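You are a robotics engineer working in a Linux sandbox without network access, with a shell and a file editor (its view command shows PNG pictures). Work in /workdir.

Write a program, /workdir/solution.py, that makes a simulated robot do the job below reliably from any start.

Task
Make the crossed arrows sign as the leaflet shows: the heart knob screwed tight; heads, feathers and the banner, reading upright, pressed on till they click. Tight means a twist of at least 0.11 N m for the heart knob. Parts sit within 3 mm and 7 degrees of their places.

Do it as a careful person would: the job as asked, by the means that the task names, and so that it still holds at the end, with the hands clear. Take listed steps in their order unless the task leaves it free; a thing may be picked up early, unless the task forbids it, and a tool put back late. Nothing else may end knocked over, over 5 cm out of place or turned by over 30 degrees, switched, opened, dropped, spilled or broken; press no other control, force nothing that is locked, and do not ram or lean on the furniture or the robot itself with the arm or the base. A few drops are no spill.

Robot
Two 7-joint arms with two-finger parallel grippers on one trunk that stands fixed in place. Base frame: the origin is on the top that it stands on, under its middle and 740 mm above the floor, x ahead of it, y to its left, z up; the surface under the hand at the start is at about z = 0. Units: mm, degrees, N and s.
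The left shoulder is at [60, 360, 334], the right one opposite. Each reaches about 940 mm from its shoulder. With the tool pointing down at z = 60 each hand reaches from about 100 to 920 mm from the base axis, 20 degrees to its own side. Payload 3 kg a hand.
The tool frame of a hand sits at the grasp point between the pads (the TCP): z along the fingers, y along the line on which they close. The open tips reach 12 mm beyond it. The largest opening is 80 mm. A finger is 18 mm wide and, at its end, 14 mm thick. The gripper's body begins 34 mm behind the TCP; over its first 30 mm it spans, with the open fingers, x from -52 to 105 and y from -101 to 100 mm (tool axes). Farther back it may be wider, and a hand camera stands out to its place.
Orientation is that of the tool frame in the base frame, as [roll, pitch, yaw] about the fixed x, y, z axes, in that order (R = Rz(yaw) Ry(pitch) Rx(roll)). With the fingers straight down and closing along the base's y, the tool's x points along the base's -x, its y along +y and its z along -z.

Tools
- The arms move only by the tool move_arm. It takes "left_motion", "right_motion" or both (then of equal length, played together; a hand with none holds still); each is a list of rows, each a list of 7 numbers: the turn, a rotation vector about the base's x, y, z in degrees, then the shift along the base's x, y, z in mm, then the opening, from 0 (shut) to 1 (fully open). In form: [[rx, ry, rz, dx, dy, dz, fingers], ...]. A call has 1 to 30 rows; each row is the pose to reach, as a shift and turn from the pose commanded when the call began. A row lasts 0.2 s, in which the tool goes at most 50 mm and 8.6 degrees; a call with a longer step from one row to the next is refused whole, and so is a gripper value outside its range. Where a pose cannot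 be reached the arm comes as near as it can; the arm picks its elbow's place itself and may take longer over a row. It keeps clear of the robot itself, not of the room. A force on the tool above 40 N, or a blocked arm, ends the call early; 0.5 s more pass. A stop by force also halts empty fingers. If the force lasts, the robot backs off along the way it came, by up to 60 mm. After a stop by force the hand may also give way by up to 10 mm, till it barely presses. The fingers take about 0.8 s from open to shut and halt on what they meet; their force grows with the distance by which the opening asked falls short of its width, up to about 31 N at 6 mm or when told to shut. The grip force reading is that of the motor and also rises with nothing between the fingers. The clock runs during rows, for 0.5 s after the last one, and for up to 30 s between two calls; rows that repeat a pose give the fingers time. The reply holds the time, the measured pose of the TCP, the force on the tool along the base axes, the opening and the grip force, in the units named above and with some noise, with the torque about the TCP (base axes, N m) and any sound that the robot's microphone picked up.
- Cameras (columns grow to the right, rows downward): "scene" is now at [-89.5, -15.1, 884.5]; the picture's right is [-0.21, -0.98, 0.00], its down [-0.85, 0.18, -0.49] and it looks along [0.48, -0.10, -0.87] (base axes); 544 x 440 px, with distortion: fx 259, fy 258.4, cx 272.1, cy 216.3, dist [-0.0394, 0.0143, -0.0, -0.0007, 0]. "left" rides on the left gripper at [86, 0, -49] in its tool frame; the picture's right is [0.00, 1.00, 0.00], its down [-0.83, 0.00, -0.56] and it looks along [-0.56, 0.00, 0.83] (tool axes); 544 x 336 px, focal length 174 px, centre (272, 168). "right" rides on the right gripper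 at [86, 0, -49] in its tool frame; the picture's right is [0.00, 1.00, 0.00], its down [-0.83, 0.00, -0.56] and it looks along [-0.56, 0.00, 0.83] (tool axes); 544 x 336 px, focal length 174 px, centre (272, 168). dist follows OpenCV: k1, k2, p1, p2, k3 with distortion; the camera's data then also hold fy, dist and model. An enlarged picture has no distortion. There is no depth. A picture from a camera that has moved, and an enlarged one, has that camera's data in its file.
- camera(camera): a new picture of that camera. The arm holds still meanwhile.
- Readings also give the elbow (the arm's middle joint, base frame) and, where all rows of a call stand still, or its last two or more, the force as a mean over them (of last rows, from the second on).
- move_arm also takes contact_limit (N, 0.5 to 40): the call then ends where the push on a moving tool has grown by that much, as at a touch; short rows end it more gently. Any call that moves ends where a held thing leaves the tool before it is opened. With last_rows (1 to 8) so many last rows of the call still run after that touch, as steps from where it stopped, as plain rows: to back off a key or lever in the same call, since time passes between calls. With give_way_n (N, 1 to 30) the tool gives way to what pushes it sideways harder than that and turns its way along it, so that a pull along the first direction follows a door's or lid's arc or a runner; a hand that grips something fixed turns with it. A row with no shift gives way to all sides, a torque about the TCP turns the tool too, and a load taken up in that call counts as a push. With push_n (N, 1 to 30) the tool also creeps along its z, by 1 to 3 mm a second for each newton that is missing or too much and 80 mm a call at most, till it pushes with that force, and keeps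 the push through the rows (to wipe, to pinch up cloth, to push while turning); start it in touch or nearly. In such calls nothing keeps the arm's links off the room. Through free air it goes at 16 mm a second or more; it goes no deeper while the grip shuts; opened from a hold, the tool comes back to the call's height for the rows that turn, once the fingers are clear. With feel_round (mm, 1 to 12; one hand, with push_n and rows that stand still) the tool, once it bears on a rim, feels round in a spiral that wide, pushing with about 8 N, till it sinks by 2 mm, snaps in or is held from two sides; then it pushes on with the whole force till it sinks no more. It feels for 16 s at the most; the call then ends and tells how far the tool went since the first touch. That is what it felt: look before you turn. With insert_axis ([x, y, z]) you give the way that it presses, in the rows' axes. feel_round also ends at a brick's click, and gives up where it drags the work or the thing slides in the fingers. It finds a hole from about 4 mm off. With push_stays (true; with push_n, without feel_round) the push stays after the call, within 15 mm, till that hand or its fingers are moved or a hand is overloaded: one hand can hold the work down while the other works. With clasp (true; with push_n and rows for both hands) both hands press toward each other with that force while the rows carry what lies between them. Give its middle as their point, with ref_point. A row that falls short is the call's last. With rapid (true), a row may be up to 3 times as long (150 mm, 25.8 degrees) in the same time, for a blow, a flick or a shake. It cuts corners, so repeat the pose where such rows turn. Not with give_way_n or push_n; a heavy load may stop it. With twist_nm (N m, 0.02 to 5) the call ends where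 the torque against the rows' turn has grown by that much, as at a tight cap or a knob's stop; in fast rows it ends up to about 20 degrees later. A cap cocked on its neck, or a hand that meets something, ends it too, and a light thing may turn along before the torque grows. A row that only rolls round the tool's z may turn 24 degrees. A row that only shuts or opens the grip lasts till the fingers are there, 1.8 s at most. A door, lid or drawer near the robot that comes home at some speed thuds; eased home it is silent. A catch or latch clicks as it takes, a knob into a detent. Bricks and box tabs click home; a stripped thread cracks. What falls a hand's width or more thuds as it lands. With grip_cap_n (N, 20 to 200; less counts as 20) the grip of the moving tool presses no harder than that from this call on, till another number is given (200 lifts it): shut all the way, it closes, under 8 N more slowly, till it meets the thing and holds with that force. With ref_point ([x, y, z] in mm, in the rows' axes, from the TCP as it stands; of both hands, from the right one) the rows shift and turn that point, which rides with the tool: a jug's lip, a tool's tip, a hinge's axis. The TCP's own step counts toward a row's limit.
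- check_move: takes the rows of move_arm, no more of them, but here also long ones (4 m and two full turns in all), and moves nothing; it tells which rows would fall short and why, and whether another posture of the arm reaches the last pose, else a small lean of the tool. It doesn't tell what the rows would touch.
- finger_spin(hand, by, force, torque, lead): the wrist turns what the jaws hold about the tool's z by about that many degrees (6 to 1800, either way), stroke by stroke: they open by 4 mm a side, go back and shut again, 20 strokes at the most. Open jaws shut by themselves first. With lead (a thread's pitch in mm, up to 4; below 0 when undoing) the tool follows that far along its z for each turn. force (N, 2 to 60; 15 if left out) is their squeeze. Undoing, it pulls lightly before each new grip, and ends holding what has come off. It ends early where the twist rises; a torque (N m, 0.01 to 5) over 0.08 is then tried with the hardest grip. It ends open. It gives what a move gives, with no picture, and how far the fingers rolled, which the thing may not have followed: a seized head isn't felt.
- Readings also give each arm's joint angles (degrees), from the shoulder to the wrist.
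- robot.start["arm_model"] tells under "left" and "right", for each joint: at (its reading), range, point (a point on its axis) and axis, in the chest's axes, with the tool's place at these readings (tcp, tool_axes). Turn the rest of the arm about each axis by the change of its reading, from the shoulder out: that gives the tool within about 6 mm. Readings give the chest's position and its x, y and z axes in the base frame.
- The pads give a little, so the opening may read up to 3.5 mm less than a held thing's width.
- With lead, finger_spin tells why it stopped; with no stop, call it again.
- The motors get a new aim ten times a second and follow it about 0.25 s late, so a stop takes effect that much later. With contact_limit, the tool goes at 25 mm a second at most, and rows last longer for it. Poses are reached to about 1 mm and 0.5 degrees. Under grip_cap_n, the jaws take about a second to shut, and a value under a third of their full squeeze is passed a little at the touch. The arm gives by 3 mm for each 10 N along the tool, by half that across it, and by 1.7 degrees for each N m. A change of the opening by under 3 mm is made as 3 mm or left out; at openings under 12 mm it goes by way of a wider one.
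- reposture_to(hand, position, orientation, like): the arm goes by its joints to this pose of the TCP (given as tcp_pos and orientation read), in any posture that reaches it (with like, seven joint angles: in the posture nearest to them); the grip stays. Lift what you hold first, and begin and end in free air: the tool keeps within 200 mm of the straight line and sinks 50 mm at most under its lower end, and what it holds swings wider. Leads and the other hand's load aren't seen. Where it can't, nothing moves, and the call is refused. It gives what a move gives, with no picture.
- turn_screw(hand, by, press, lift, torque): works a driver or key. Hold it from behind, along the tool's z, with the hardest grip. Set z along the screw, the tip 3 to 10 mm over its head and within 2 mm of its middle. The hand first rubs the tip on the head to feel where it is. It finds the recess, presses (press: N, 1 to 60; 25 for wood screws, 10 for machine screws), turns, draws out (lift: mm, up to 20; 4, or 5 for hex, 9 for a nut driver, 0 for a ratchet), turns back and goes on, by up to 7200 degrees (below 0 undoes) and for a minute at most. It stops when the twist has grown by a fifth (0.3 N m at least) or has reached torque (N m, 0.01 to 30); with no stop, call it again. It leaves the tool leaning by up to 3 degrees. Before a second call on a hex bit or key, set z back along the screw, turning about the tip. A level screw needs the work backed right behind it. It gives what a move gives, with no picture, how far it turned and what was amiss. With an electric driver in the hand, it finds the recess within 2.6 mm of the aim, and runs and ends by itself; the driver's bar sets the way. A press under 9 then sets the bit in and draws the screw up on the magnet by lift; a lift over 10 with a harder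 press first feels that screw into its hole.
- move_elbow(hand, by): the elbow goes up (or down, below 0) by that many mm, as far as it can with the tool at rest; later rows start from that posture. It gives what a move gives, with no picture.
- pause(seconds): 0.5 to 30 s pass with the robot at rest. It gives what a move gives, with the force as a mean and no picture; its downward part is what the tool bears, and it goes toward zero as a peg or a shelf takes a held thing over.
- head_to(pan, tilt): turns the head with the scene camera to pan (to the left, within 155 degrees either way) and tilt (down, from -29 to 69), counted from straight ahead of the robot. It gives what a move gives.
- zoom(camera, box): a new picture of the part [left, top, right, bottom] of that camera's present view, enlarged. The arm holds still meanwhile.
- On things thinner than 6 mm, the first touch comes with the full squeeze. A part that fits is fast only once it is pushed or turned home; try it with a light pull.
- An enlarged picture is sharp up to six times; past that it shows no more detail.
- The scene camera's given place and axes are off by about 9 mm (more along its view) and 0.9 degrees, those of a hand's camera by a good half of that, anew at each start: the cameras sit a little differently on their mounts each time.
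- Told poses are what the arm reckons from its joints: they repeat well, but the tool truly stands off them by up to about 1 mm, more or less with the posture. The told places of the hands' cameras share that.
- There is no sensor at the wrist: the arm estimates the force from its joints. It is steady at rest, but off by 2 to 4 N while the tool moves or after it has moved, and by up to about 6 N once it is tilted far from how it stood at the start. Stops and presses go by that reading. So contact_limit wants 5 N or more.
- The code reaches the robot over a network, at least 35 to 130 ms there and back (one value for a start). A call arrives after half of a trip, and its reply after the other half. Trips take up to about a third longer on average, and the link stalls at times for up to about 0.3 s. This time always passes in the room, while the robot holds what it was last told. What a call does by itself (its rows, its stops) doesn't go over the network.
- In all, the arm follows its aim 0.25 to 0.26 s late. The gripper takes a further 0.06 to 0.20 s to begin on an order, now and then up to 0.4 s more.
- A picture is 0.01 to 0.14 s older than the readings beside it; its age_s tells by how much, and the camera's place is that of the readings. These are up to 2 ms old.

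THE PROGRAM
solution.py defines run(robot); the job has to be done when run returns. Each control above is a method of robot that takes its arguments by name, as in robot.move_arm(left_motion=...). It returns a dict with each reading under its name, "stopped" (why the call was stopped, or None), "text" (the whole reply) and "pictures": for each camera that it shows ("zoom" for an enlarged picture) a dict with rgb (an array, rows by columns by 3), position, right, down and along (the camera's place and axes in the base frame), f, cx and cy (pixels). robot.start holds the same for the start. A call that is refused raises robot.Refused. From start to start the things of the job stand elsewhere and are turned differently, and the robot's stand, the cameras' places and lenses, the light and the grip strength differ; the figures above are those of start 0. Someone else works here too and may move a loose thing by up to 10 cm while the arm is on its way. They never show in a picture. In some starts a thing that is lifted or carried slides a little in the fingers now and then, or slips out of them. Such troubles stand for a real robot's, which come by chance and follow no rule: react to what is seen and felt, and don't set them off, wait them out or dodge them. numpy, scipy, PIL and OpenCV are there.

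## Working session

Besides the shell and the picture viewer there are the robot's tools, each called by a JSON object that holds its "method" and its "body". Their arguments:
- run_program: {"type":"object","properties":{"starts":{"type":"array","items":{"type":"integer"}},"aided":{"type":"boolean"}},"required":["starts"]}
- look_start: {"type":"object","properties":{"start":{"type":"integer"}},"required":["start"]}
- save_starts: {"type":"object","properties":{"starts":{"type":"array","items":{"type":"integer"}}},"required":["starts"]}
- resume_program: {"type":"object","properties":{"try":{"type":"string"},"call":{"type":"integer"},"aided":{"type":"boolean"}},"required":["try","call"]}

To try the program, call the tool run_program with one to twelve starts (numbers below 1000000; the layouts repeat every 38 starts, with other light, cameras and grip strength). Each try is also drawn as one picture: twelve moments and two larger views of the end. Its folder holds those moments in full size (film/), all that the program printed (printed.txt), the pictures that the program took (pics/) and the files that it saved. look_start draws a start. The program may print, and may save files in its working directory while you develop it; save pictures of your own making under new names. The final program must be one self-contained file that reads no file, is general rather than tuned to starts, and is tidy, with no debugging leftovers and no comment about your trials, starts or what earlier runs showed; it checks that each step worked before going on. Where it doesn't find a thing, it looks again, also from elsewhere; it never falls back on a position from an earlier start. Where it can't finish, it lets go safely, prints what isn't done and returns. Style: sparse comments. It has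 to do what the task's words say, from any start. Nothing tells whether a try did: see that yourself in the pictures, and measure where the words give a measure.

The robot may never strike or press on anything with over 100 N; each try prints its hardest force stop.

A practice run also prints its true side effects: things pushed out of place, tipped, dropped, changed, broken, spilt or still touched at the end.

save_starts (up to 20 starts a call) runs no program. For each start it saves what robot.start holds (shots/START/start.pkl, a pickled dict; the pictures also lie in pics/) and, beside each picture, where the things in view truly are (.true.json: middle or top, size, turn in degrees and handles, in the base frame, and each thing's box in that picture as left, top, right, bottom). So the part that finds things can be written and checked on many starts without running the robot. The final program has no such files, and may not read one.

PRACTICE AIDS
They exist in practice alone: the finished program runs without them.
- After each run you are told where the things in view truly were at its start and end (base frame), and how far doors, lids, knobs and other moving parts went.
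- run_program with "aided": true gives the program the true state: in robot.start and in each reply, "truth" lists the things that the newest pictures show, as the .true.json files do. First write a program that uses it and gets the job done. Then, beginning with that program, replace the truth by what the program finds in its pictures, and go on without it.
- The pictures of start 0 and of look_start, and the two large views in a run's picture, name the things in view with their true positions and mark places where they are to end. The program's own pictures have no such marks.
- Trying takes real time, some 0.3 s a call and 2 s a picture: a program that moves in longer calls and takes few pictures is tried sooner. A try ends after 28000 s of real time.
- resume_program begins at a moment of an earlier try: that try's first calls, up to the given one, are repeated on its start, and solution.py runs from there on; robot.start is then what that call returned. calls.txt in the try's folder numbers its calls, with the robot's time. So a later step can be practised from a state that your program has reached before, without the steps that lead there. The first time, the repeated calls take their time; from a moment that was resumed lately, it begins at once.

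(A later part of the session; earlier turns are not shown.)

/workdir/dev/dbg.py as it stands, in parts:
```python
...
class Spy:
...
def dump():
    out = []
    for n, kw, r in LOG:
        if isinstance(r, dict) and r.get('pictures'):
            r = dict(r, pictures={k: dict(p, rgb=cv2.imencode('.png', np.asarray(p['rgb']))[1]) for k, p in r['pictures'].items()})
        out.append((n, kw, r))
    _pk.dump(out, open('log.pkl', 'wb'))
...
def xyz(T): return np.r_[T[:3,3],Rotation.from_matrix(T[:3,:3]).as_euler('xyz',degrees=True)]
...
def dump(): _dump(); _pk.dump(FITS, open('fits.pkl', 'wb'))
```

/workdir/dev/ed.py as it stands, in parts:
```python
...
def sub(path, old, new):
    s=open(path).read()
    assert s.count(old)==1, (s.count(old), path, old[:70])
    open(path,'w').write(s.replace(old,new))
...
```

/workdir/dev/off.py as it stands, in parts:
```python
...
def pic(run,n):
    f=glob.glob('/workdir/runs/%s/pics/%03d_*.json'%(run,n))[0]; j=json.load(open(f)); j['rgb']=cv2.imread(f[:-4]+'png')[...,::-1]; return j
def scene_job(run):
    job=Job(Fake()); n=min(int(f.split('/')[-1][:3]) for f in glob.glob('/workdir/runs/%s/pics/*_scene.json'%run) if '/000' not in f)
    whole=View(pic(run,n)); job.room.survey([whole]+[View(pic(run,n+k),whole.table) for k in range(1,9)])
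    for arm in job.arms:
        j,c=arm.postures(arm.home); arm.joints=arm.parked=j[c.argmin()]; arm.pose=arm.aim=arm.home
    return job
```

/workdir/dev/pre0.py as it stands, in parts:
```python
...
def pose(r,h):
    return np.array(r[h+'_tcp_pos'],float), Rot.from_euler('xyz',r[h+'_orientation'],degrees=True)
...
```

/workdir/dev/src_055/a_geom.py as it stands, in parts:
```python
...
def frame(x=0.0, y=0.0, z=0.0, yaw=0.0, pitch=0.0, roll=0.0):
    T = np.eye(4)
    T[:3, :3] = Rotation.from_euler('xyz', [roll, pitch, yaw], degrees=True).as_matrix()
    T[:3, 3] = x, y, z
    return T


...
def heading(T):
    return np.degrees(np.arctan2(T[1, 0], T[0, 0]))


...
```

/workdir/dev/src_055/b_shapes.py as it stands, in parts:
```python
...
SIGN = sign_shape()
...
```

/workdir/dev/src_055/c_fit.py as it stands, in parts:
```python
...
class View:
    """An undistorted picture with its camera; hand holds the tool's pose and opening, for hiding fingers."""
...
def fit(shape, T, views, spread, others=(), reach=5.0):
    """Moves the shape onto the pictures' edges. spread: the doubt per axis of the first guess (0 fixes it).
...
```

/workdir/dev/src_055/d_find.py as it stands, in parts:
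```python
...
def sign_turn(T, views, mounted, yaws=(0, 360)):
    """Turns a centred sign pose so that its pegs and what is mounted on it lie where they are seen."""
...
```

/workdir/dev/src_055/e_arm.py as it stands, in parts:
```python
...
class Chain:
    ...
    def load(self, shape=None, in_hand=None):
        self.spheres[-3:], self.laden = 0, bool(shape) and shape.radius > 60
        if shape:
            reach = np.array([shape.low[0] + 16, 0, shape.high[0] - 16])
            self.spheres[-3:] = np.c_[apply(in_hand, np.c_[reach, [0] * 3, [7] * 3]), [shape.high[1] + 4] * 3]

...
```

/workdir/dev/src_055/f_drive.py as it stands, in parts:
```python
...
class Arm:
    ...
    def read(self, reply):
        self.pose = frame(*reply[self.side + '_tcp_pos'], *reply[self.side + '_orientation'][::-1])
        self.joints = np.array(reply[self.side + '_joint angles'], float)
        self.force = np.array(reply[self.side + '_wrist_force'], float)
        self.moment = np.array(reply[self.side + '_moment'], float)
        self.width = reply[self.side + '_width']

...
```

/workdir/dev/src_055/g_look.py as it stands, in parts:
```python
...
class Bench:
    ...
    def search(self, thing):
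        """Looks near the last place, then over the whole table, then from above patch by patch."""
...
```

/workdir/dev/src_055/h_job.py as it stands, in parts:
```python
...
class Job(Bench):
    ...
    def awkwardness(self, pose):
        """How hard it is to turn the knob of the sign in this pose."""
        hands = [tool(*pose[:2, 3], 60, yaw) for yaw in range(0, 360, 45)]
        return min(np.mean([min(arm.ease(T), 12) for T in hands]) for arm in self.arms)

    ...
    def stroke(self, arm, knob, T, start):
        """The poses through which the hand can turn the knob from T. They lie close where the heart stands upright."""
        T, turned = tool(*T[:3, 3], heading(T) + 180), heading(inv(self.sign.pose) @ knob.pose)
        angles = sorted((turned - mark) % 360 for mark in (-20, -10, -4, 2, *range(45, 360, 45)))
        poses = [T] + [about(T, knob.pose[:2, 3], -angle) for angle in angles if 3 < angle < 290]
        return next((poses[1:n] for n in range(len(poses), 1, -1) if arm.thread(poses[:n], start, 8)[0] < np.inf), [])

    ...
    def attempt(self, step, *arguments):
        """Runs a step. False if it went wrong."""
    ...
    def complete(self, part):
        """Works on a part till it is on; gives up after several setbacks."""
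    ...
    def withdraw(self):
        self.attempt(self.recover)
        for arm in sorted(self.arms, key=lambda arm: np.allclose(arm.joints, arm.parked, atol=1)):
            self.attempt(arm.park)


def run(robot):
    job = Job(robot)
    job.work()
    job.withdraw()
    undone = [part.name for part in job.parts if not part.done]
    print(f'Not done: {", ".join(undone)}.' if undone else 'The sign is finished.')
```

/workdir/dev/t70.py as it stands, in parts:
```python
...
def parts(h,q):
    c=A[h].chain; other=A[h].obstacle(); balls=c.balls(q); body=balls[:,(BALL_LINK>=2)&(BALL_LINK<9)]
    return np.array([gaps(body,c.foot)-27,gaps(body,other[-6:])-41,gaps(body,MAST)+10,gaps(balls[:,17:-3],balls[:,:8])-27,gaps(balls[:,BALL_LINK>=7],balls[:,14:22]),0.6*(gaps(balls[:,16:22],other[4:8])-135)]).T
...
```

View /workdir/runs/055_start1142/film.png

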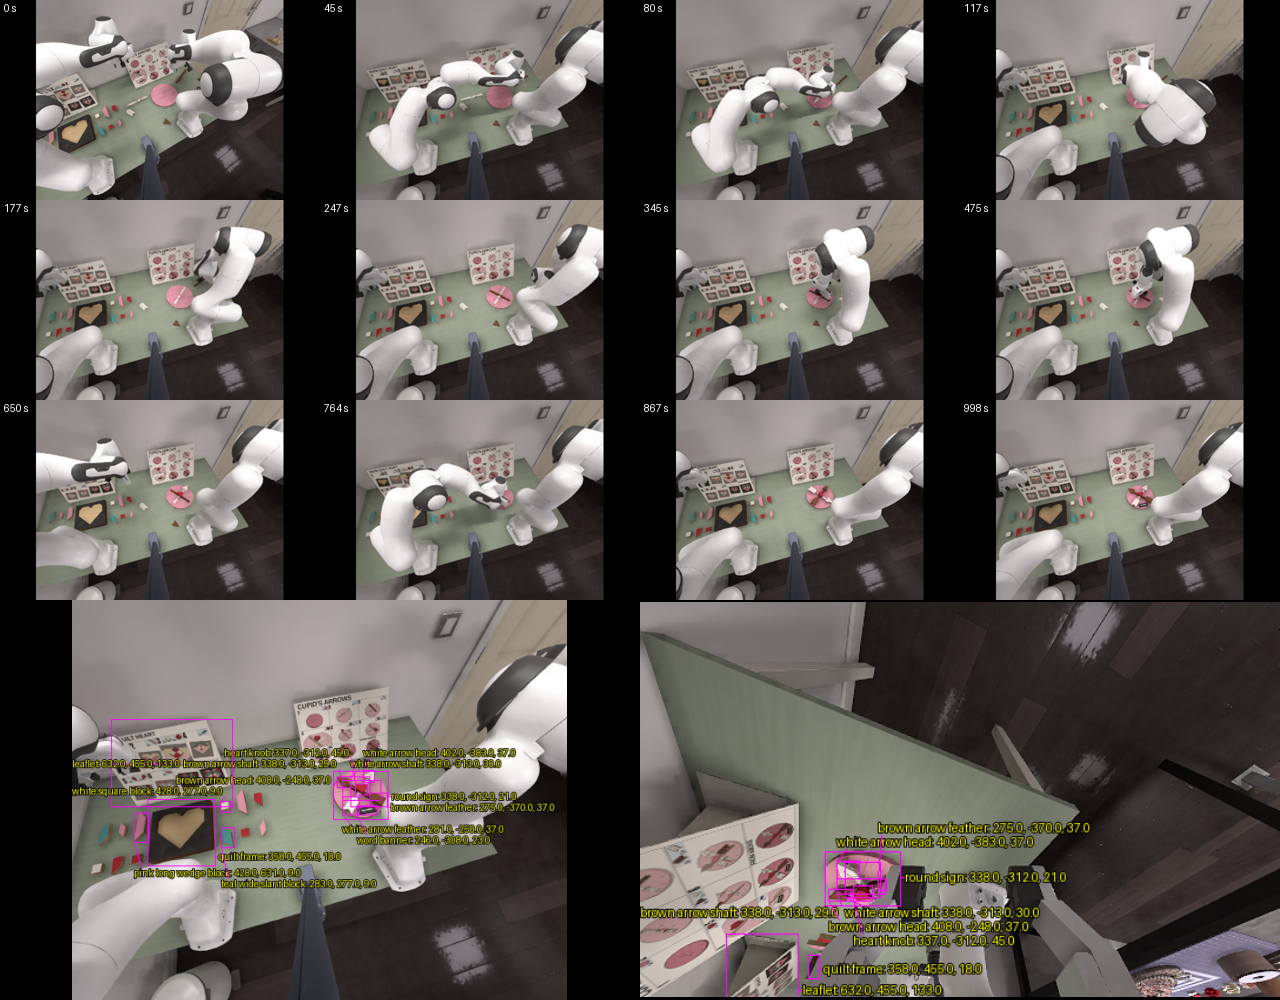

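```bash
cd /workdir; head -c 1200 runs/055_start1142/calls.txt; echo; sed -n '/def follow/,/^    def [a-z_]*(self.*):$/p' dev/src/f_drive.py; sed -n '/def lower/,/^    def [a-z_]*(self.*):$/p' dev/src/f_drive.py; sed -n '/def push/,/^    def [a-z_]*(self.*):$/p' dev/src/f_drive.py; ls runs | grep -E "^05[23]" | tr '\n' ' '; cat dev/x8.py; cat dev/mk.sh
```

```text
1 7.2 s reposture_to
2 9.7 s reposture_to
3 11.0 s head_to
4 11.1 s camera
5 11.2 s zoom
6 11.3 s zoom
7 11.4 s zoom
8 11.5 s zoom
9 11.6 s zoom
10 11.7 s zoom
11 11.8 s zoom
12 11.9 s zoom
13 27.5 s camera
14 28.6 s zoom
15 30.2 s zoom
16 31.6 s zoom
17 32.8 s zoom
18 36.5 s reposture_to
19 39.2 s reposture_to
20 39.3 s camera
21 39.5 s zoom
22 39.8 s zoom
23 44.6 s reposture_to
24 44.7 s camera
25 44.8 s zoom
26 45.7 s zoom
27 52.4 s reposture_to
28 52.5 s camera
29 52.6 s zoom
30 52.9 s zoom
31 53.8 s camera
32 57.4 s reposture_to
33 59.5 s reposture_to
34 59.6 s camera
35 60.2 s zoom
36 62.7 s move_arm
37 62.8 s check_move
38 64.2 s move_arm
39 64.3 s zoom
40 64.5 s check_move
41 65.3 s move_arm
42 65.4 s check_move
43 69.6 s move_arm
44 70.8 s move_arm
45 70.9 s check_move
46 72.8 s move_arm
47 74.8 s reposture_to
48 77.0 s reposture_to
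49 78.3 s reposture_to
50 78.3 s camera
51 78.6 s camera
52 78.7 s zoom
53 79.0 s check_move
54 80.4 s move_arm
55 80.5 s camera
56 80.6 s zoom
57 81.0 s check_move
58 81.8 s move_arm
59 81.9 s check_move
60 85.7 s move_arm
61 87.4 s move_arm
62 87.5 s check_move
63 91.3 s move_arm
64 91.4 s check_move
65 94.0 s move_arm
66 95.6 s move_arm
67 9
    def follow(self, poses, stride, enough=bool, push=0.0):
        """Passes through the poses by short joint moves, in postures that the arm would not pick itself."""
        poses = list(poses)
        for _ in range(8):
            runs = (self.thread(poses, self.joints, stride * slack)[1] for slack in (1, 1.5, 2.2))
            try:
                for like in next(filter(None, runs), ()):
                    T = at_height(poses[0], self.pose[2, 3] - GIVE * push) if push else poses[0]
                    stopped = self.reposture(T, like)
                    if stopped or enough():
                        return stopped or 'touch'
                    poses.pop(0)
            except Blocked:
                continue
            break
        if poses:
            raise Trouble(f'the {self.side} arm cannot move that way')

    def go(self, *way, speed=30.0):
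    def lower(self, goal, speed=1.0):
        """Creeps to the pose; returns how far above it the hand met something."""
        if self.glide(goal, speed=speed, contact_limit=8) and self.force[2] < 6:
            self.glide(goal, speed=speed, contact_limit=8)
        return self.pose[2, 3] - goal[2, 3]

    def push(self, force, seconds=2.0):
    def push(self, force, seconds=2.0):
        """Bears down with this force; by small steps and only till a click where the arm has to be led."""
        if self.can_follow(raised(self.aim, -GIVE * force)):
            return self.call('move_arm', self.aim, **self.rows([self.aim] * int(5 * seconds)), push_n=force)
        clicks, poses = self.clicks, [raised(self.aim, -depth) for depth in np.arange(1.5, GIVE * force + 6, 1.5)]
        return self.follow(poses, 4, lambda: self.clicks > clicks or self.force[2] > force - 3)

    def unload(self):
052_start1075 053_start1102 053_start1103 053_start1105 053_start1107 053_start1110 053_start1113 053_start1116 053_start1120 053_start1124 053_start1130 053_start1133 053_start1137 

import sys as _sys, io as _io
_run = run
def run(robot):
    robot=Spy(robot); out=_sys.stdout; buf=_io.StringIO(); _sys.stdout=buf; t0=_tm.process_time()
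    try: _run(robot)
    except Exception: _tb.print_exc(limit=-4,file=buf)
    _sys.stdout=out; t=buf.getvalue(); open('trace.txt','w').write(t); print(t.splitlines()[-1][:100],'setbacks',t.count('Setback'),'calls',robot.n,'cpu %.0f'%(_tm.process_time()-t0))
    dump()
#!/bin/bash
# mk.sh tail.py : solution.py = src + debug hooks + tail
cd /workdir; cat dev/src/[a-z]_*.py dev/dbg.py "$1" > solution.py; python3 -m py_compile solution.py
```

```bash
cd /workdir; for r in runs/053_*; do echo $r $(grep -E "^ +(on stud)" $r/trace.txt | tail -1) $(grep -E "^ +twist" $r/trace.txt | tail -1 | cut -c1-60); done; r=$(ls -d runs/053_* | head -1); grep -n -A30 "== heart" $r/trace.txt | cut -c1-170 | head -50
```

```text
runs/053_start1102 on stud [ 0.2 0.2 30.5 -0.1 0. 4.5] 0.95 twist [40. 37. 43.] [-1.7 2.5 11.5] 42.3
runs/053_start1103 on stud [-0.1 0.4 31.6 -0. -0. 8.5] 1.0 twist [23. 23. 23. 26. 39.] [ 0.2 -2.2 8. ] 41.7
runs/053_start1105 on stud [ 0.5 -0.5 30.9 -0.2 -0.1 2.2] 0.98 twist [43. 45. 41.] [-9.3 3.1 16.9] 42.2
runs/053_start1107 on stud [-0.1 0.3 31. -0.1 -0.1 2.5] 0.99 twist [48. 38. 54.] [-3.2 0.1 9.8] 42.2
runs/053_start1110 on stud [-0.3 -0.1 30.4 0.2 -0.1 1.4] 0.92 twist [55. 56. 48.] [-2.7 -0.4 15.9] 42.6
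runs/053_start1113 on stud [-0.6 0.6 30.6 -0. 0.2 2.6] 0.97 twist [53. 27. 36.] [-0.2 2.5 15.5] 42.9
runs/053_start1116 on stud [ 0.2 -0. 30.8 -0. 0.1 -0.6] 0.95 twist [49. 59. 52.] [-0.9 3.5 8.4] 42.3
runs/053_start1120 on stud [ 0.1 0.9 31.2 -0.1 0.1 -0.7] 0.98 twist [66. 46. 55.] [ 0.4 -3.4 12.5] 42.5
runs/053_start1124 on stud [-0.1 0.2 30.7 -0.1 0.2 1.6] 0.99 twist [42. 51. 57.] [-1.3 2.7 9.9] 42.6
runs/053_start1130 on stud [-0. -0.1 31.6 -0.1 0. 3.4] 1.0 twist [38. 37. 52.] [-2.7 1. 13.3] 42.8
runs/053_start1133 on stud [ 0.4 0.4 30.7 -0.1 0.1 -1. ] 0.97 twist [17. 37. 38.] [-0.7 3.3 14.1] 42.7
runs/053_start1137 on stud [-0.3 0.2 31.1 -0.1 0.1 3.5] 0.99 twist [46. 51. 45.] [-5. -0.2 17.6] 42.9
37:== heart knob call 123
38-   saw sign [330.9 -35.2   1.4  -0.   -0.  -87.3] 0.75 0.91 
39-   saw sign [332.6 -40.3   1.5  -0.   -0.1  92.6] 0.75 0.72 
40-   saw sign [332.5 -40.3   1.5   0.1   0.1 -87.4] 0.64 0.92 
41-   saw sign [334.2 -36.4   2.1   0.   -0.  -87.3] 0.77 0.92 
42-   saw sign [334.3 -36.6   1.9   0.    0.1 -87.4] 0.76 0.94 
43-   mount right [ 2.4 -1.4  1.   0.1  0.  -0.1] 0.36
44-   saw heart knob [ 629.6 -404.3    0.     0.     0.  -134.1] 0.96 1.0 
45-   saw heart knob [ 628.9 -404.6    0.     0.     0.  -134. ] 1.0 0.95 
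46-      fit heart knob [-0.6  0.2 -0.4 -0.1 -0.  -0.1] 0.97
47-   grip heart knob right 14 42.6 [-0.1  0.4  0.3 -0.  -0.1 -0.1] [-1.   0.4  1.4] [ -5.  35.   0. 120.   0.  25.  -6.]
48-      fit sign [ 0.7  0.  -0.   0.  -0.  -0. ] 0.94
49-      held [ 0.   0.3 -0.4 -0.2 -0.  -0.3] 0.99
50-      fit sign [-0.   0.   0.1  0.  -0.   0. ] 0.96
51-    off [-0.5  0.5 18.5 -0.3 -0.  -0.2]
52-      held [ 0.2  0.2 -0.6 -0.1 -0.  -0.3] 1.0
53-      fit sign [-0.  -0.2 -0.   0.1  0.   0. ] 0.95
54-    off [ 0.2  0.2  0.3  0.1  0.2 -0.2]
55-    short 0.05 [-1.4 -3.3  1. ] [ 0.5 -0.2  0.4 -0.4 -0.1  0.2] 151.1
56-      fit sign [ 0.7 -0.7 -0.1  0.1  0.  -0.7] 0.92
57-    track [-0.7  0.7 17.4] along 0.2
58-    turn 7 [ 16. -14. -14. -11. -15.  -3. -19.  -9.] [-3.2 -4.   9.1] [ 88.  17. -32. 151.  30.  17. 116.]
59-      fit sign [-1.1  0.1 -0.3 -0.   0.1  1. ] 0.92
60-    track [   1.1   -0.1 -135.1] along -0.0
61-      knob [-0.  -0.5  2.5 -0.  -0.   1.9] 1.0
62-    turn 9 [  0.  16. -14. -14. -11. -15.  -3. -19.  -9.  21.] [-2.7 -2.   7.6] [  59.   14.   -8.  152.    9.   14. -140.]
63-    twist [33. 30. 28.] [-3.8 -2.8 10.5] 42.6
64-      fit sign [ 0.1  0.  -0.7 -0.1  0.1  1. ] 0.87
65-    track [  -0.1   -0.  -139.5] along 0.0
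66-      fit sign [-0.2 -0.2 -0.4  0.   0.   0. ] 0.94
67-    on stud [   0.3   -0.2   36.3   -0.1    0.  -139. ] 0.97
```

```bash
cd /workdir; cat dev/off.py; cat dev/pl.py; python3 dev/pl.py 055_start1106 130 460 | cut -c1-120 | head -70
```

```text
import sys,glob,json,pickle,cv2,numpy as np,runpy,time
src=''.join(open(f).read() for f in sorted(glob.glob('/workdir/dev/src/[a-z]_*.py')))+open('/workdir/dev/dbg.py').read()
exec(compile(src,'sol','exec'),globals())
START=pickle.load(open('/workdir/runs/053_start1102/log.pkl','rb'))[0][2]
class Fake:
    class Refused(Exception): pass
    start=START; n=0
def pic(run,n):
    f=glob.glob('/workdir/runs/%s/pics/%03d_*.json'%(run,n))[0]; j=json.load(open(f)); j['rgb']=cv2.imread(f[:-4]+'png')[...,::-1]; return j
def scene_job(run):
    job=Job(Fake()); n=min(int(f.split('/')[-1][:3]) for f in glob.glob('/workdir/runs/%s/pics/*_scene.json'%run) if '/000' not in f)
    whole=View(pic(run,n)); job.room.survey([whole]+[View(pic(run,n+k),whole.table) for k in range(1,9)])
    for arm in job.arms:
        j,c=arm.postures(arm.home); arm.joints=arm.parked=j[c.argmin()]; arm.pose=arm.aim=arm.home
    return job
import sys,glob,json,os,numpy as np
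d='/workdir/runs/'+sys.argv[1]; a,b=int(sys.argv[2]),int(sys.argv[3])
calls={int(l.split()[0]):l.split()[1]+' '+l.split()[3] for l in open(d+'/calls.txt') if l[0].isdigit()}
out=[]
for f in sorted(glob.glob(d+'/pics/*.json'),key=lambda f:int(os.path.basename(f).split('_')[0])):
    n=int(os.path.basename(f).split('_')[0])
    if a<=n<=b and 'zoom' not in f:
        j=json.load(open(f)); out.append('%d%s t%s %s'%(n,os.path.basename(f).split('_')[1][0],calls.get(n,'0 ').split()[0].split('.')[0],','.join('%.0f'%x for x in j['position'])))
print(' | '.join(out))
137r t180 204,-6,219 | 141r t183 455,-23,219 | 146r t188 432,-164,260 | 149r t190 432,-164,260 | 152r t193 251,-374,211 
```

```bash
cd /workdir; ls runs/055_start1106/pics | wc -l; ls runs/055_start1106/pics | sort -n | tail -8; ls runs/055_start1142/pics | sort -n | tail -4; awk '{print $1,$2,$4}' runs/055_start1106/calls.txt | sed -n '150,470p' | awk '{s=substr($3,1,2); if (s=="re") printf "r"; else if (s=="ca") printf " [%s t%s]C",$1,$2; else printf "%s", (s=="mo"?"M":(s=="ch"?"":(s=="zo"?"z":s)))} END{print ""}'; echo; awk '{print $1,$2,$4}' runs/055_start1142/calls.txt | sed -n '130,560p' | awk '{s=substr($3,1,2); if (s=="re") printf "r"; else if (s=="ca") printf " [%s t%s]C",$1,$2; else printf "%s", (s=="mo"?"M":(s=="ch"?"":(s=="zo"?"z":s)))} END{print ""}'; cat runs/055_start1142/printed.txt
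```

```text
300
660_zoom.json
660_zoom.png
661_zoom.json
661_zoom.png
662_zoom.json
662_zoom.png
663_zoom.json
663_zoom.png
846_zoom.json
846_zoom.png
847_zoom.json
847_zoom.png
rrrrr [155 t195.4]CMMMMMMrrr [169 t219.9]CzMMzMMMMrrrrr [187 t240.3]C [188 t240.5]CzM [192 t242.3]CzMMrrrrrr [204 t251.2]Crrrrrrrrrrr [216 t266.3]CMMrrrrzMrrrrrrrrrr [236 t294.2]CMMrrrrzMrrrrrrrrrr [256 t322.7]CMMrrrrzMrrrrrrr [273 t349.1]CMMrrrrzMrrrrrrrrrr [293 t377.7]CMMrrrrzMrrrrrrrrrr [313 t406.3]CMMrrrrzMrrrrrrrrrr [333 t434.8]CMMrrrrzMrrrrrrr [350 t461.1]CMMrrrrzMrrrrr [365 t480.4]Crrr [369 t483.2]CMMM [375 t487.8]Czrrr [380 t497.9]CzMrrrrrzMMMMrrrrr [401 t520.6]C [402 t520.8]CzM [406 t522.7]CzMMMMMMM [421 t536.6]Czrr [425 t543.5]CzMMzMMMMrrrr [442 t560.5]C [443 t560.7]CzM [447 t562.7]CzMMMMMMM [462 t576.2]Czr [465 t579.2]CzMMz

rrrrr [135 t191.3]C [136 t191.6]Czr [139 t193.1]CzrrrrrrrrrrrrMMMMrrrrr [165 t215.9]Czrrr [170 t228.8]CzMMzMMMrrrrrr [187 t250.2]CMMMMMMr [199 t266.9]Czrr [203 t277.9]CzMMzrMMMrrr [218 t295.7]C [219 t295.9]CzM [223 t297.8]CzMMrrrrrr [235 t307.4]Crrrrrrrrrr [246 t320.9]CMMrrrrzMrrrrrrrrrr [266 t349.4]CMMrrrrzMMrrrrrrrrrr [288 t378.7]CMMrrrrzMrrrrrrr [305 t405.9]CMMrrrrzMrrrrrrrrrr [325 t434.4]CMMrrrrzMrrrrrrrrrr [345 t464.3]CMMrrrrzMrrrrrrrrrr [365 t492.9]CMMrrrrzMrrrrrrr [382 t520.3]CMMrrrrzMrrrrrr [398 t541.4]Crrr [402 t544.3]CMMMM [410 t551.9]Czr [413 t557.3]CzMMzMMMMr [427 t573.1]C [428 t573.4]CzM [432 t576.3]CzMMMMM [443 t586.4]Czrrrr [449 t602.0]Czrrrr [455 t616.3]CzMMzrrrrrrrrMrrrrMMMrrrr [483 t652.7]CzMMzMMMMrrrr [500 t674.7]C [501 t674.9]CzM [505 t677.0]CzMMMMMMMM [522 t692.0]Czr [525 t698.7]CzMMzMMMMrrr [541 t715.7]C [542 t715.9]Czrr [546 t719.2]CMMMMMMMr [560 t740.0]C
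Setback: the right hand did not arrive (stopped (right hand): the held thing left the tool; the commanded pose is now the measured one).
Setback: the white feather has slid too far in the fingers.
Setback: the banner does not lie as was thought.
The sign is finished.
```

```bash
cd /workdir; for r in 1106 1142; do ls runs/055_start$r/pics | grep json | sort -n | sed 's/.json//; s/_zoom/z/; s/_right/r/; s/_left/l/; s/_scene/s/' | tr '\n' ' '; echo; echo; done; sed -n 1,8p runs/055_start1106/calls.txt; grep -n "track\|twist\|turn " runs/053_start1103/trace.txt | cut -c1-150 | sed -n '1,4p;14,30p'
```

```text
000l 000r 000s 005s 006z 007z 008z 009z 010z 011z 012z 013z 014r 016z 019l 020z 021z 024l 025z 026z 028l 029z 030z 031l 034l 035z 040z 052l 053l 054z 057l 058z 078l 079z 082l 083z 087z 102l 103l 104z 107l 108z 125l 126z 129l 130z 137r 138z 139z 141r 142z 143z 146r 147z 148z 149r 152r 153z 157z 179r 195l 196z 200z 214l 215l 216z 220l 221z 232l 245l 254z 267l 276z 289l 298z 307l 316z 329l 337z 350l 359z 371l 380z 389l 398z 405l 409l 415l 416z 421r 422z 429z 443r 444r 445z 448r 449z 463r 464z 467r 468z 473z 485r 486r 487z 490r 491z 506r 507z 509r 510z 514z 531r 532r 533z 536r 537z 552r 553z 557r 558z 562z 574r 575r 576z 579r 580z 594r 595z 597r 598z 603z 618r 621r 622z 631r 632r 633z 636r 637z 652r 653z 656r 657z 658z 659z 660z 661z 662z 663z 

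000l 000r 000s 005s 006z 007z 008z 009z 010z 011z 012z 013z 014r 016z 017z 018z 019z 024l 025z 026z 029l 030z 031z 034l 035z 036z 037l 041l 042z 046z 060l 061l 062z 066l 067z 086l 087z 092r 093z 094z 098r 099z 100z 103r 104z 105z 106z 108r 109z 110z 115l 116z 121r 122z 123z 126r 127z 128z 130r 131z 132z 133r 136r 137z 141z 159r 160r 161z 163r 164z 191r 192z 197r 198z 203z 216r 229r 230z 234r 235z 239z 250r 251r 252z 255r 256z 267r 279r 288z 301r 309z 324r 333z 343r 351z 364r 372z 385r 394z 406r 415z 424r 433z 441r 445r 453r 454z 457r 458z 462z 471r 472r 473z 476r 477z 487r 488z 494l 495z 500r 501z 506z 530l 531z 535z 547l 548l 549z 552l 553z 570l 571z 573l 574z 578z 589l 590l 591z 594l 609l 610z 614z 624l 625l 626z 629l 630z 647l 648z 650l 651z 669l 670z 675r 676z 680z 696r 697r 698z 700r 701z 723r 724z 728s 729z 730z 731z 732z 733z 734z 735z 736z 737r 738z 741l 742z 743z 744z 748r 749z 753r 754z 761z 766r 767z 768z 769z 774r 775z 779z 789r 790r 791z 794r 795z 810r 811z 817l 818z 837l 838z 840l 841z 842z 843z 844z 845z 846z 847z 

1 7.7 s reposture_to
2 10.1 s reposture_to
3 11.2 s head_to
4 11.3 s camera
5 11.4 s zoom
6 11.4 s zoom
7 11.5 s zoom
8 11.6 s zoom
49:    track [-0.3 -0.2 17.1] along 0.0
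50:    turn 5 [-15. -19. -11. -22.  -6. -17.] [2.2 3.3 7.5] [  29.   30.   25.  126.  -26.   29. -196.]
52:    track [ -1.5   1.  -45. ] along -0.0
54:    turn 6 [-21. -10.  -8. -19. -21. -11. -14.] [-1.8  2.   9.8] [  22.   32.   31.  125.  -33.   30. -192.]
74:    turn 9 [-13. -11.  -4.  -9.  -6. -10.   2. -12.  -7. -10.] [-0.8 -0.1  8.2] [  19.   33.   34.  126.  -36.   31. -189.]
76:    track [ -0.4   1.3 135.3] along 0.0
78:    turn 9 [  2.  -7.  -9. -15. -16.  -7.   0.  -5.   1. -16.] [-0.9  2.2  6.9] [  23.   32.   31.  126.  -33.   30. -192.]
80:    track [  -0.9    1.6 -134.9] along -0.0
82:    turn 9 [  0.  -5.   1. -16.  -8.  -8.  -3.  -4.  -9.  24.] [-0.8 -2.3  6.4] [  27.   31.   27.  126.  -28.   29. -146.]
83:    twist [23. 23. 23. 26. 39.] [ 0.2 -2.2  8. ] 41.7
85:    track [4.8 5.2 0.1] along 5.5
```

```bash
cd /workdir/dev; cat > t106.py <<'P'
exec(open('/workdir/dev/off.py').read())
import os
def go(run,xy,yaw):
    job=scene_job(run)
    fs=sorted(glob.glob('/workdir/runs/%s/pics/*.json'%run),key=lambda f:int(os.path.basename(f).split('_')[0]))
    L=[]
    for f in fs:
        b=os.path.basename(f)
        if 'zoom' in b or 'scene' in b: continue
        j=json.load(open(f)); n=int(b.split('_')[0])
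        right,down,along=[np.array(j[k]) for k in('right','down','along')]
        z=-.56*down+.83*along; x=-.83*down-.56*along
        tcp=np.array(j['position'])-86*x+49*z
        if norm(tcp[:2]-xy)<22 and tcp[2]<80: L.append((n,tcp,np.degrees(np.arctan2(x[1],x[0]))))
    out=[]
    shafts=[(p.shape,p.colour,p.seat) for p in job.parts[:2]]
    for n,tcp,h in L[-15:]:
        if tcp[2]>64: out.append('%d z%.0f h%.1f'%(n,tcp[2],h)); continue
        v=View(pic(run,n))
        T=sign_turn(frame(*tcp[:2],0,yaw),[v],shafts,(-25,25))
        T,s=fit(SIGN,T,[v],(3,3,1,.2,.2,2),[(sh,T@se) for sh,_,se in shafts],4)
        out.append('%d z%.1f sign%.1f rel%.1f'%(n,tcp[2],heading(T),(h-heading(T))%90-45))
    print(run[-4:],' | '.join(out))
for r,xy,yaw in (('1106',(323,-50),-92),('1142',(339,-311),-92),('1140',(331,-38),-90),('1146',(375,-12),-88),('1150',(364,-63),-98),('1163',(392,-303),-90)):
    go('055_start'+r,np.array(xy),yaw)
P
timeout 200 python3 t106.py
```

```text
1106 220 z74 h164.8 | 232 z64.0 sign-81.8 rel10.4 | 245 z63.3 sign-85.8 rel-0.6 | 267 z60.0 sign-86.0 rel-1.9 | 289 z59.6 sign-90.8 rel3.2 | 307 z59.1 sign-88.5 rel2.6 | 329 z59.3 sign-85.9 rel-1.9 | 350 z59.6 sign-85.7 rel-2.3 | 371 z59.1 sign-90.5 rel2.7 | 389 z59.4 sign-91.4 rel6.0 | 405 z60.0 sign-84.5 rel-11.3 | 409 z59.9 sign-90.7 rel-12.5
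1142 60 z79 h-46.9 | 66 z60.7 sign-116.6 rel24.4 | 255 z75 h70.2 | 267 z66 h57.5 | 279 z65 h177.7 | 301 z59.8 sign-96.2 rel-40.3 | 324 z59.5 sign-95.2 rel-41.4 | 343 z59.6 sign-92.1 rel-44.8 | 364 z59.7 sign-92.1 rel-44.6 | 385 z60.2 sign-95.3 rel-41.8 | 406 z60.0 sign-95.5 rel-41.6 | 424 z59.9 sign-92.2 rel-44.8 | 441 z60.0 sign-92.2 rel-7.5 | 445 z59.9 sign-97.1 rel-10.0
1140 66 z80 h-42.2 | 70 z65 h-42.5 | 115 z59.4 sign-78.0 rel-9.6 | 185 z76 h-107.1 | 197 z66 h-118.9 | 207 z66 h91.0 | 230 z60.2 sign-81.6 rel39.3 | 248 z60.2 sign-82.6 rel40.1 | 270 z59.7 sign-87.4 rel44.6 | 292 z60.0 sign-87.4 rel45.0 | 314 z59.8 sign-82.2 rel39.8 | 330 z60.2 sign-87.5 rel44.9 | 351 z60.3 sign-87.5 rel-44.9 | 370 z59.8 sign-87.5 rel-1.5 | 374 z59.9 sign-93.1 rel-3.6
1146 80 z61.5 sign-84.9 rel0.8 | 194 z74 h-11.8 | 207 z65 h-23.7 | 219 z64 h97.1 | 241 z60.0 sign-86.7 rel-42.1 | 263 z59.9 sign-83.6 rel44.8 | 281 z59.8 sign-83.9 rel-44.6 | 303 z60.1 sign-86.8 rel-42.2 | 324 z60.3 sign-85.8 rel-43.2 | 346 z60.1 sign-83.7 rel-45.0 | 364 z60.5 sign-83.7 rel-45.0 | 380 z60.2 sign-84.6 rel-0.5 | 384 z59.9 sign-91.0 rel-1.9
1150 70 z80 h-48.7 | 71 z80 h-48.6 | 205 z75 h-112.7 | 219 z65 h-124.9 | 233 z64 h-49.5 | 236 z64 h-94.7 | 258 z59.5 sign-75.5 rel26.6 | 280 z59.4 sign-84.8 rel35.8 | 301 z59.1 sign-101.5 rel-37.6 | 320 z59.2 sign-97.6 rel-41.3 | 341 z59.5 sign-74.3 rel25.2 | 362 z59.1 sign-94.7 rel-44.5 | 382 z59.4 sign-99.3 rel3.5 | 387 z59.2 sign-107.2 rel3.6
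1163 64 z61.0 sign-86.4 rel0.3 | 213 z74 h-105.5 | 228 z65 h-117.8 | 239 z63.8 sign-100.1 rel12.9 | 262 z59.5 sign-100.9 rel15.4 | 283 z59.6 sign-99.0 rel3.1 | 286 z59.4 sign-85.3 rel-20.4 | 304 z59.6 sign-100.9 rel15.2 | 326 z59.6 sign-100.8 rel15.0 | 347 z59.3 sign-99.1 rel13.3 | 367 z59.5 sign-96.9 rel1.2 | 370 z59.6 sign-85.2 rel-20.6 | 388 z59.4 sign-98.1 rel12.1 | 405 z59.4 sign-86.3 rel-0.9 | 409 z59.2 sign-92.8 rel-2.4
```

```bash
cd /workdir/dev; cat > t107.py <<'P'
import pickle,glob,numpy as np,re
for d in sorted(glob.glob('/workdir/runs/053_*')):
    L=pickle.load(open(d+'/log.pkl','rb')); t=open(d+'/trace.txt').read()
    a=int(re.search(r'== heart knob call (\d+)',t).group(1))
    for i in range(a,len(L)-8):
        if L[i][0]=='move_arm' and all(L[i+k][0]=='reposture_to' and not isinstance(L[i+k][2],str) for k in range(1,7)) and L[i+7][0]=='camera':
            s=L[i+1][1]['hand']
            if L[i+6][2][s+'_tcp_pos'][2]>70: continue
            y0=L[i][2][s+'_orientation'][2]
            print(d[-4:],re.findall(r'on stud \[[^\]]*\]',t)[-1].split()[-1],re.search(r'track \[[^\]]*\]',t).group(0).split()[-1],' | '.join('z%.1f y%.1f F%.0f%s'%(r[s+'_tcp_pos'][2],(r[s+'_orientation'][2]-y0+180)%360-180,r[s+'_wrist_force'][2],r.get('heard','') or '') for _,_,r in L[i:i+7])); break
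P
python3 t107.py
```

```text
1102 4.5] 17.4] z64.2 y0.0 F1 | z64.2 y0.0 F8 | z64.2 y-0.8 F10 | z64.2 y-1.8 F11 | z64.2 y-3.5 F11 | z64.2 y-6.6 F6 | z64.1 y-11.6 F9
1103 8.5] 17.1] z66.0 y0.0 F2 | z64.9 y0.0 F9 | z64.9 y-0.5 F12 | z64.9 y-1.8 F12 | z64.9 y-3.9 F11 | z65.0 y-6.5 F11 | z65.0 y-11.7 F11
1107 2.5] ] z64.4 y0.0 F-0 | z64.4 y0.0 F8 | z64.4 y-1.0 F6 | z64.4 y-2.1 F7 | z64.3 y-3.6 F7 | z64.5 y-6.9 F9 | z64.5 y-11.9 F7
1110 1.4] ] z64.7 y0.0 F-1 | z63.3 y-0.1 F6 | z63.2 y-1.1 F14 | z63.2 y-2.2 F16 | z63.2 y-3.8 F15 | z63.3 y-6.9 F15 | z63.3 y-12.2 F12
1116 -0.6] 17.2] z64.2 y0.0 F1 | z64.2 y-0.1 F9 | z64.2 y-1.1 F9 | z64.2 y-2.1 F8 | z64.2 y-4.0 F8 | z64.2 y-7.3 F8 | z64.1 y-11.9 F8
1120 -0.7] 16.8] z63.0 y0.0 F-2 | z63.0 y0.0 F6 | z63.0 y-1.1 F9 | z63.0 y-2.0 F9 | z63.0 y-3.9 F9 | z62.9 y-6.8 F10 | z62.9 y-12.2 F10
1124 1.6] 17.3] z64.1 y0.0 F-1 | z64.0 y0.0 F8 | z64.0 y-0.9 F12 | z64.0 y-1.8 F12 | z64.0 y-3.8 F10 | z64.0 y-6.8 F7 | z64.1 y-11.6 F8
1130 3.4] 17.1] z63.5 y0.0 F-0 | z63.4 y0.0 F11 | z63.4 y-1.0 F15 | z63.4 y-2.0 F16 | z63.4 y-3.9 F14 | z63.4 y-6.7 F15 | z63.3 y-11.9 F15
1133 ] 16.9] z64.2 y0.0 F-1 | z64.2 y0.0 F9 | z64.2 y-1.0 F11 | z64.2 y-1.9 F11 | z64.2 y-3.6 F10 | z64.0 y-6.9 F10 | z64.0 y-11.9 F10
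```

```bash
cd /workdir; python3 - <<'P'
exec(open('dev/ed.py').read())
sub(H,"for mark in (-20, -10, -4, 2, *range(45, 360, 45)))","for mark in (-20, -10, -4, -1, 2, 5, *range(45, 360, 45)))")
P
cat > dev/x20.py <<'P'


import sys as _sys, io as _io
def _test(robot):
    job = Job(robot)
    job.attempt(job.survey, [job.sign, *job.parts])
    job.complete(job.parts[0])
    if int(abs(job.sign.pose[1, 3])) % 2: job.complete(job.parts[1])
    job.awkwardness = lambda pose: norm(pose[:2, 3] - (120, -400)) / 25 if norm(pose[:2, 3] - (60, -360)) > 195 else 50
    tries = 0
    while tries < 5 and job.sign.doubts['pulls'] < 2 and Job.awkwardness(job, job.sign.pose) < 4:
        tries += 1
        if not job.sign.seen_closely:
            job.attempt(job.search, job.sign); continue
        print('FORCED pull from', xyz(job.sign.pose))
        if not job.attempt(job.pull_sign): job.attempt(job.recover)
    del job.awkwardness
    job.sign.doubts['pulls'] = 0
    print('NOW', xyz(job.sign.pose), 'awkward %.1f' % job.awkwardness(job.sign.pose))
    ok = job.complete(job.parts[1]) and job.complete(job.knob)
    job.withdraw()
    print('ok', ok, 'own pulls', job.sign.doubts['pulls'])
def run(robot):
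    robot=Spy(robot); out=_sys.stdout; buf=_io.StringIO(); _sys.stdout=buf
    try: _test(robot)
    except Exception: _tb.print_exc(limit=-4,file=buf)
    _sys.stdout=out; t=buf.getvalue(); open('trace.txt','w').write(t); print(t.splitlines()[-1][:100],'setbacks',t.count('Setback'),'calls',robot.n)
    dump()
    raise SystemError('end of the partial test')
P
dev/mk.sh dev/x20.py; sed -n '/def search/,/def calibrate/p' dev/src/g_look.py | head -60
```

```text
    def search(self, thing):
        """Looks near the last place, then over the whole table, then from above patch by patch."""
        if thing.pose is not None:
            if any(self.observe(arm, thing, 200) for arm in self.tour(thing)):
                return
            thing.decoys.append(thing.pose[:2, 3])
        if not self.survey([thing]):
            return
        for x, y in itertools.product((200, 480), (-260, -520, -780, 0, 260)):
            over_table = self.room.bare(lattice((x - 150, y - 150), (x + 150, y + 150), 10)).mean() > 0.1
            for arm, T in self.vantages((x, y), 290)[:int(over_table)]:
                self.use(arm).travel(T)
                if self.recognise(thing, [arm.picture()], arm=arm):
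                    return
        raise Trouble(f'the {thing.name} is nowhere to be seen')

    def calibrate(self, arm):
```

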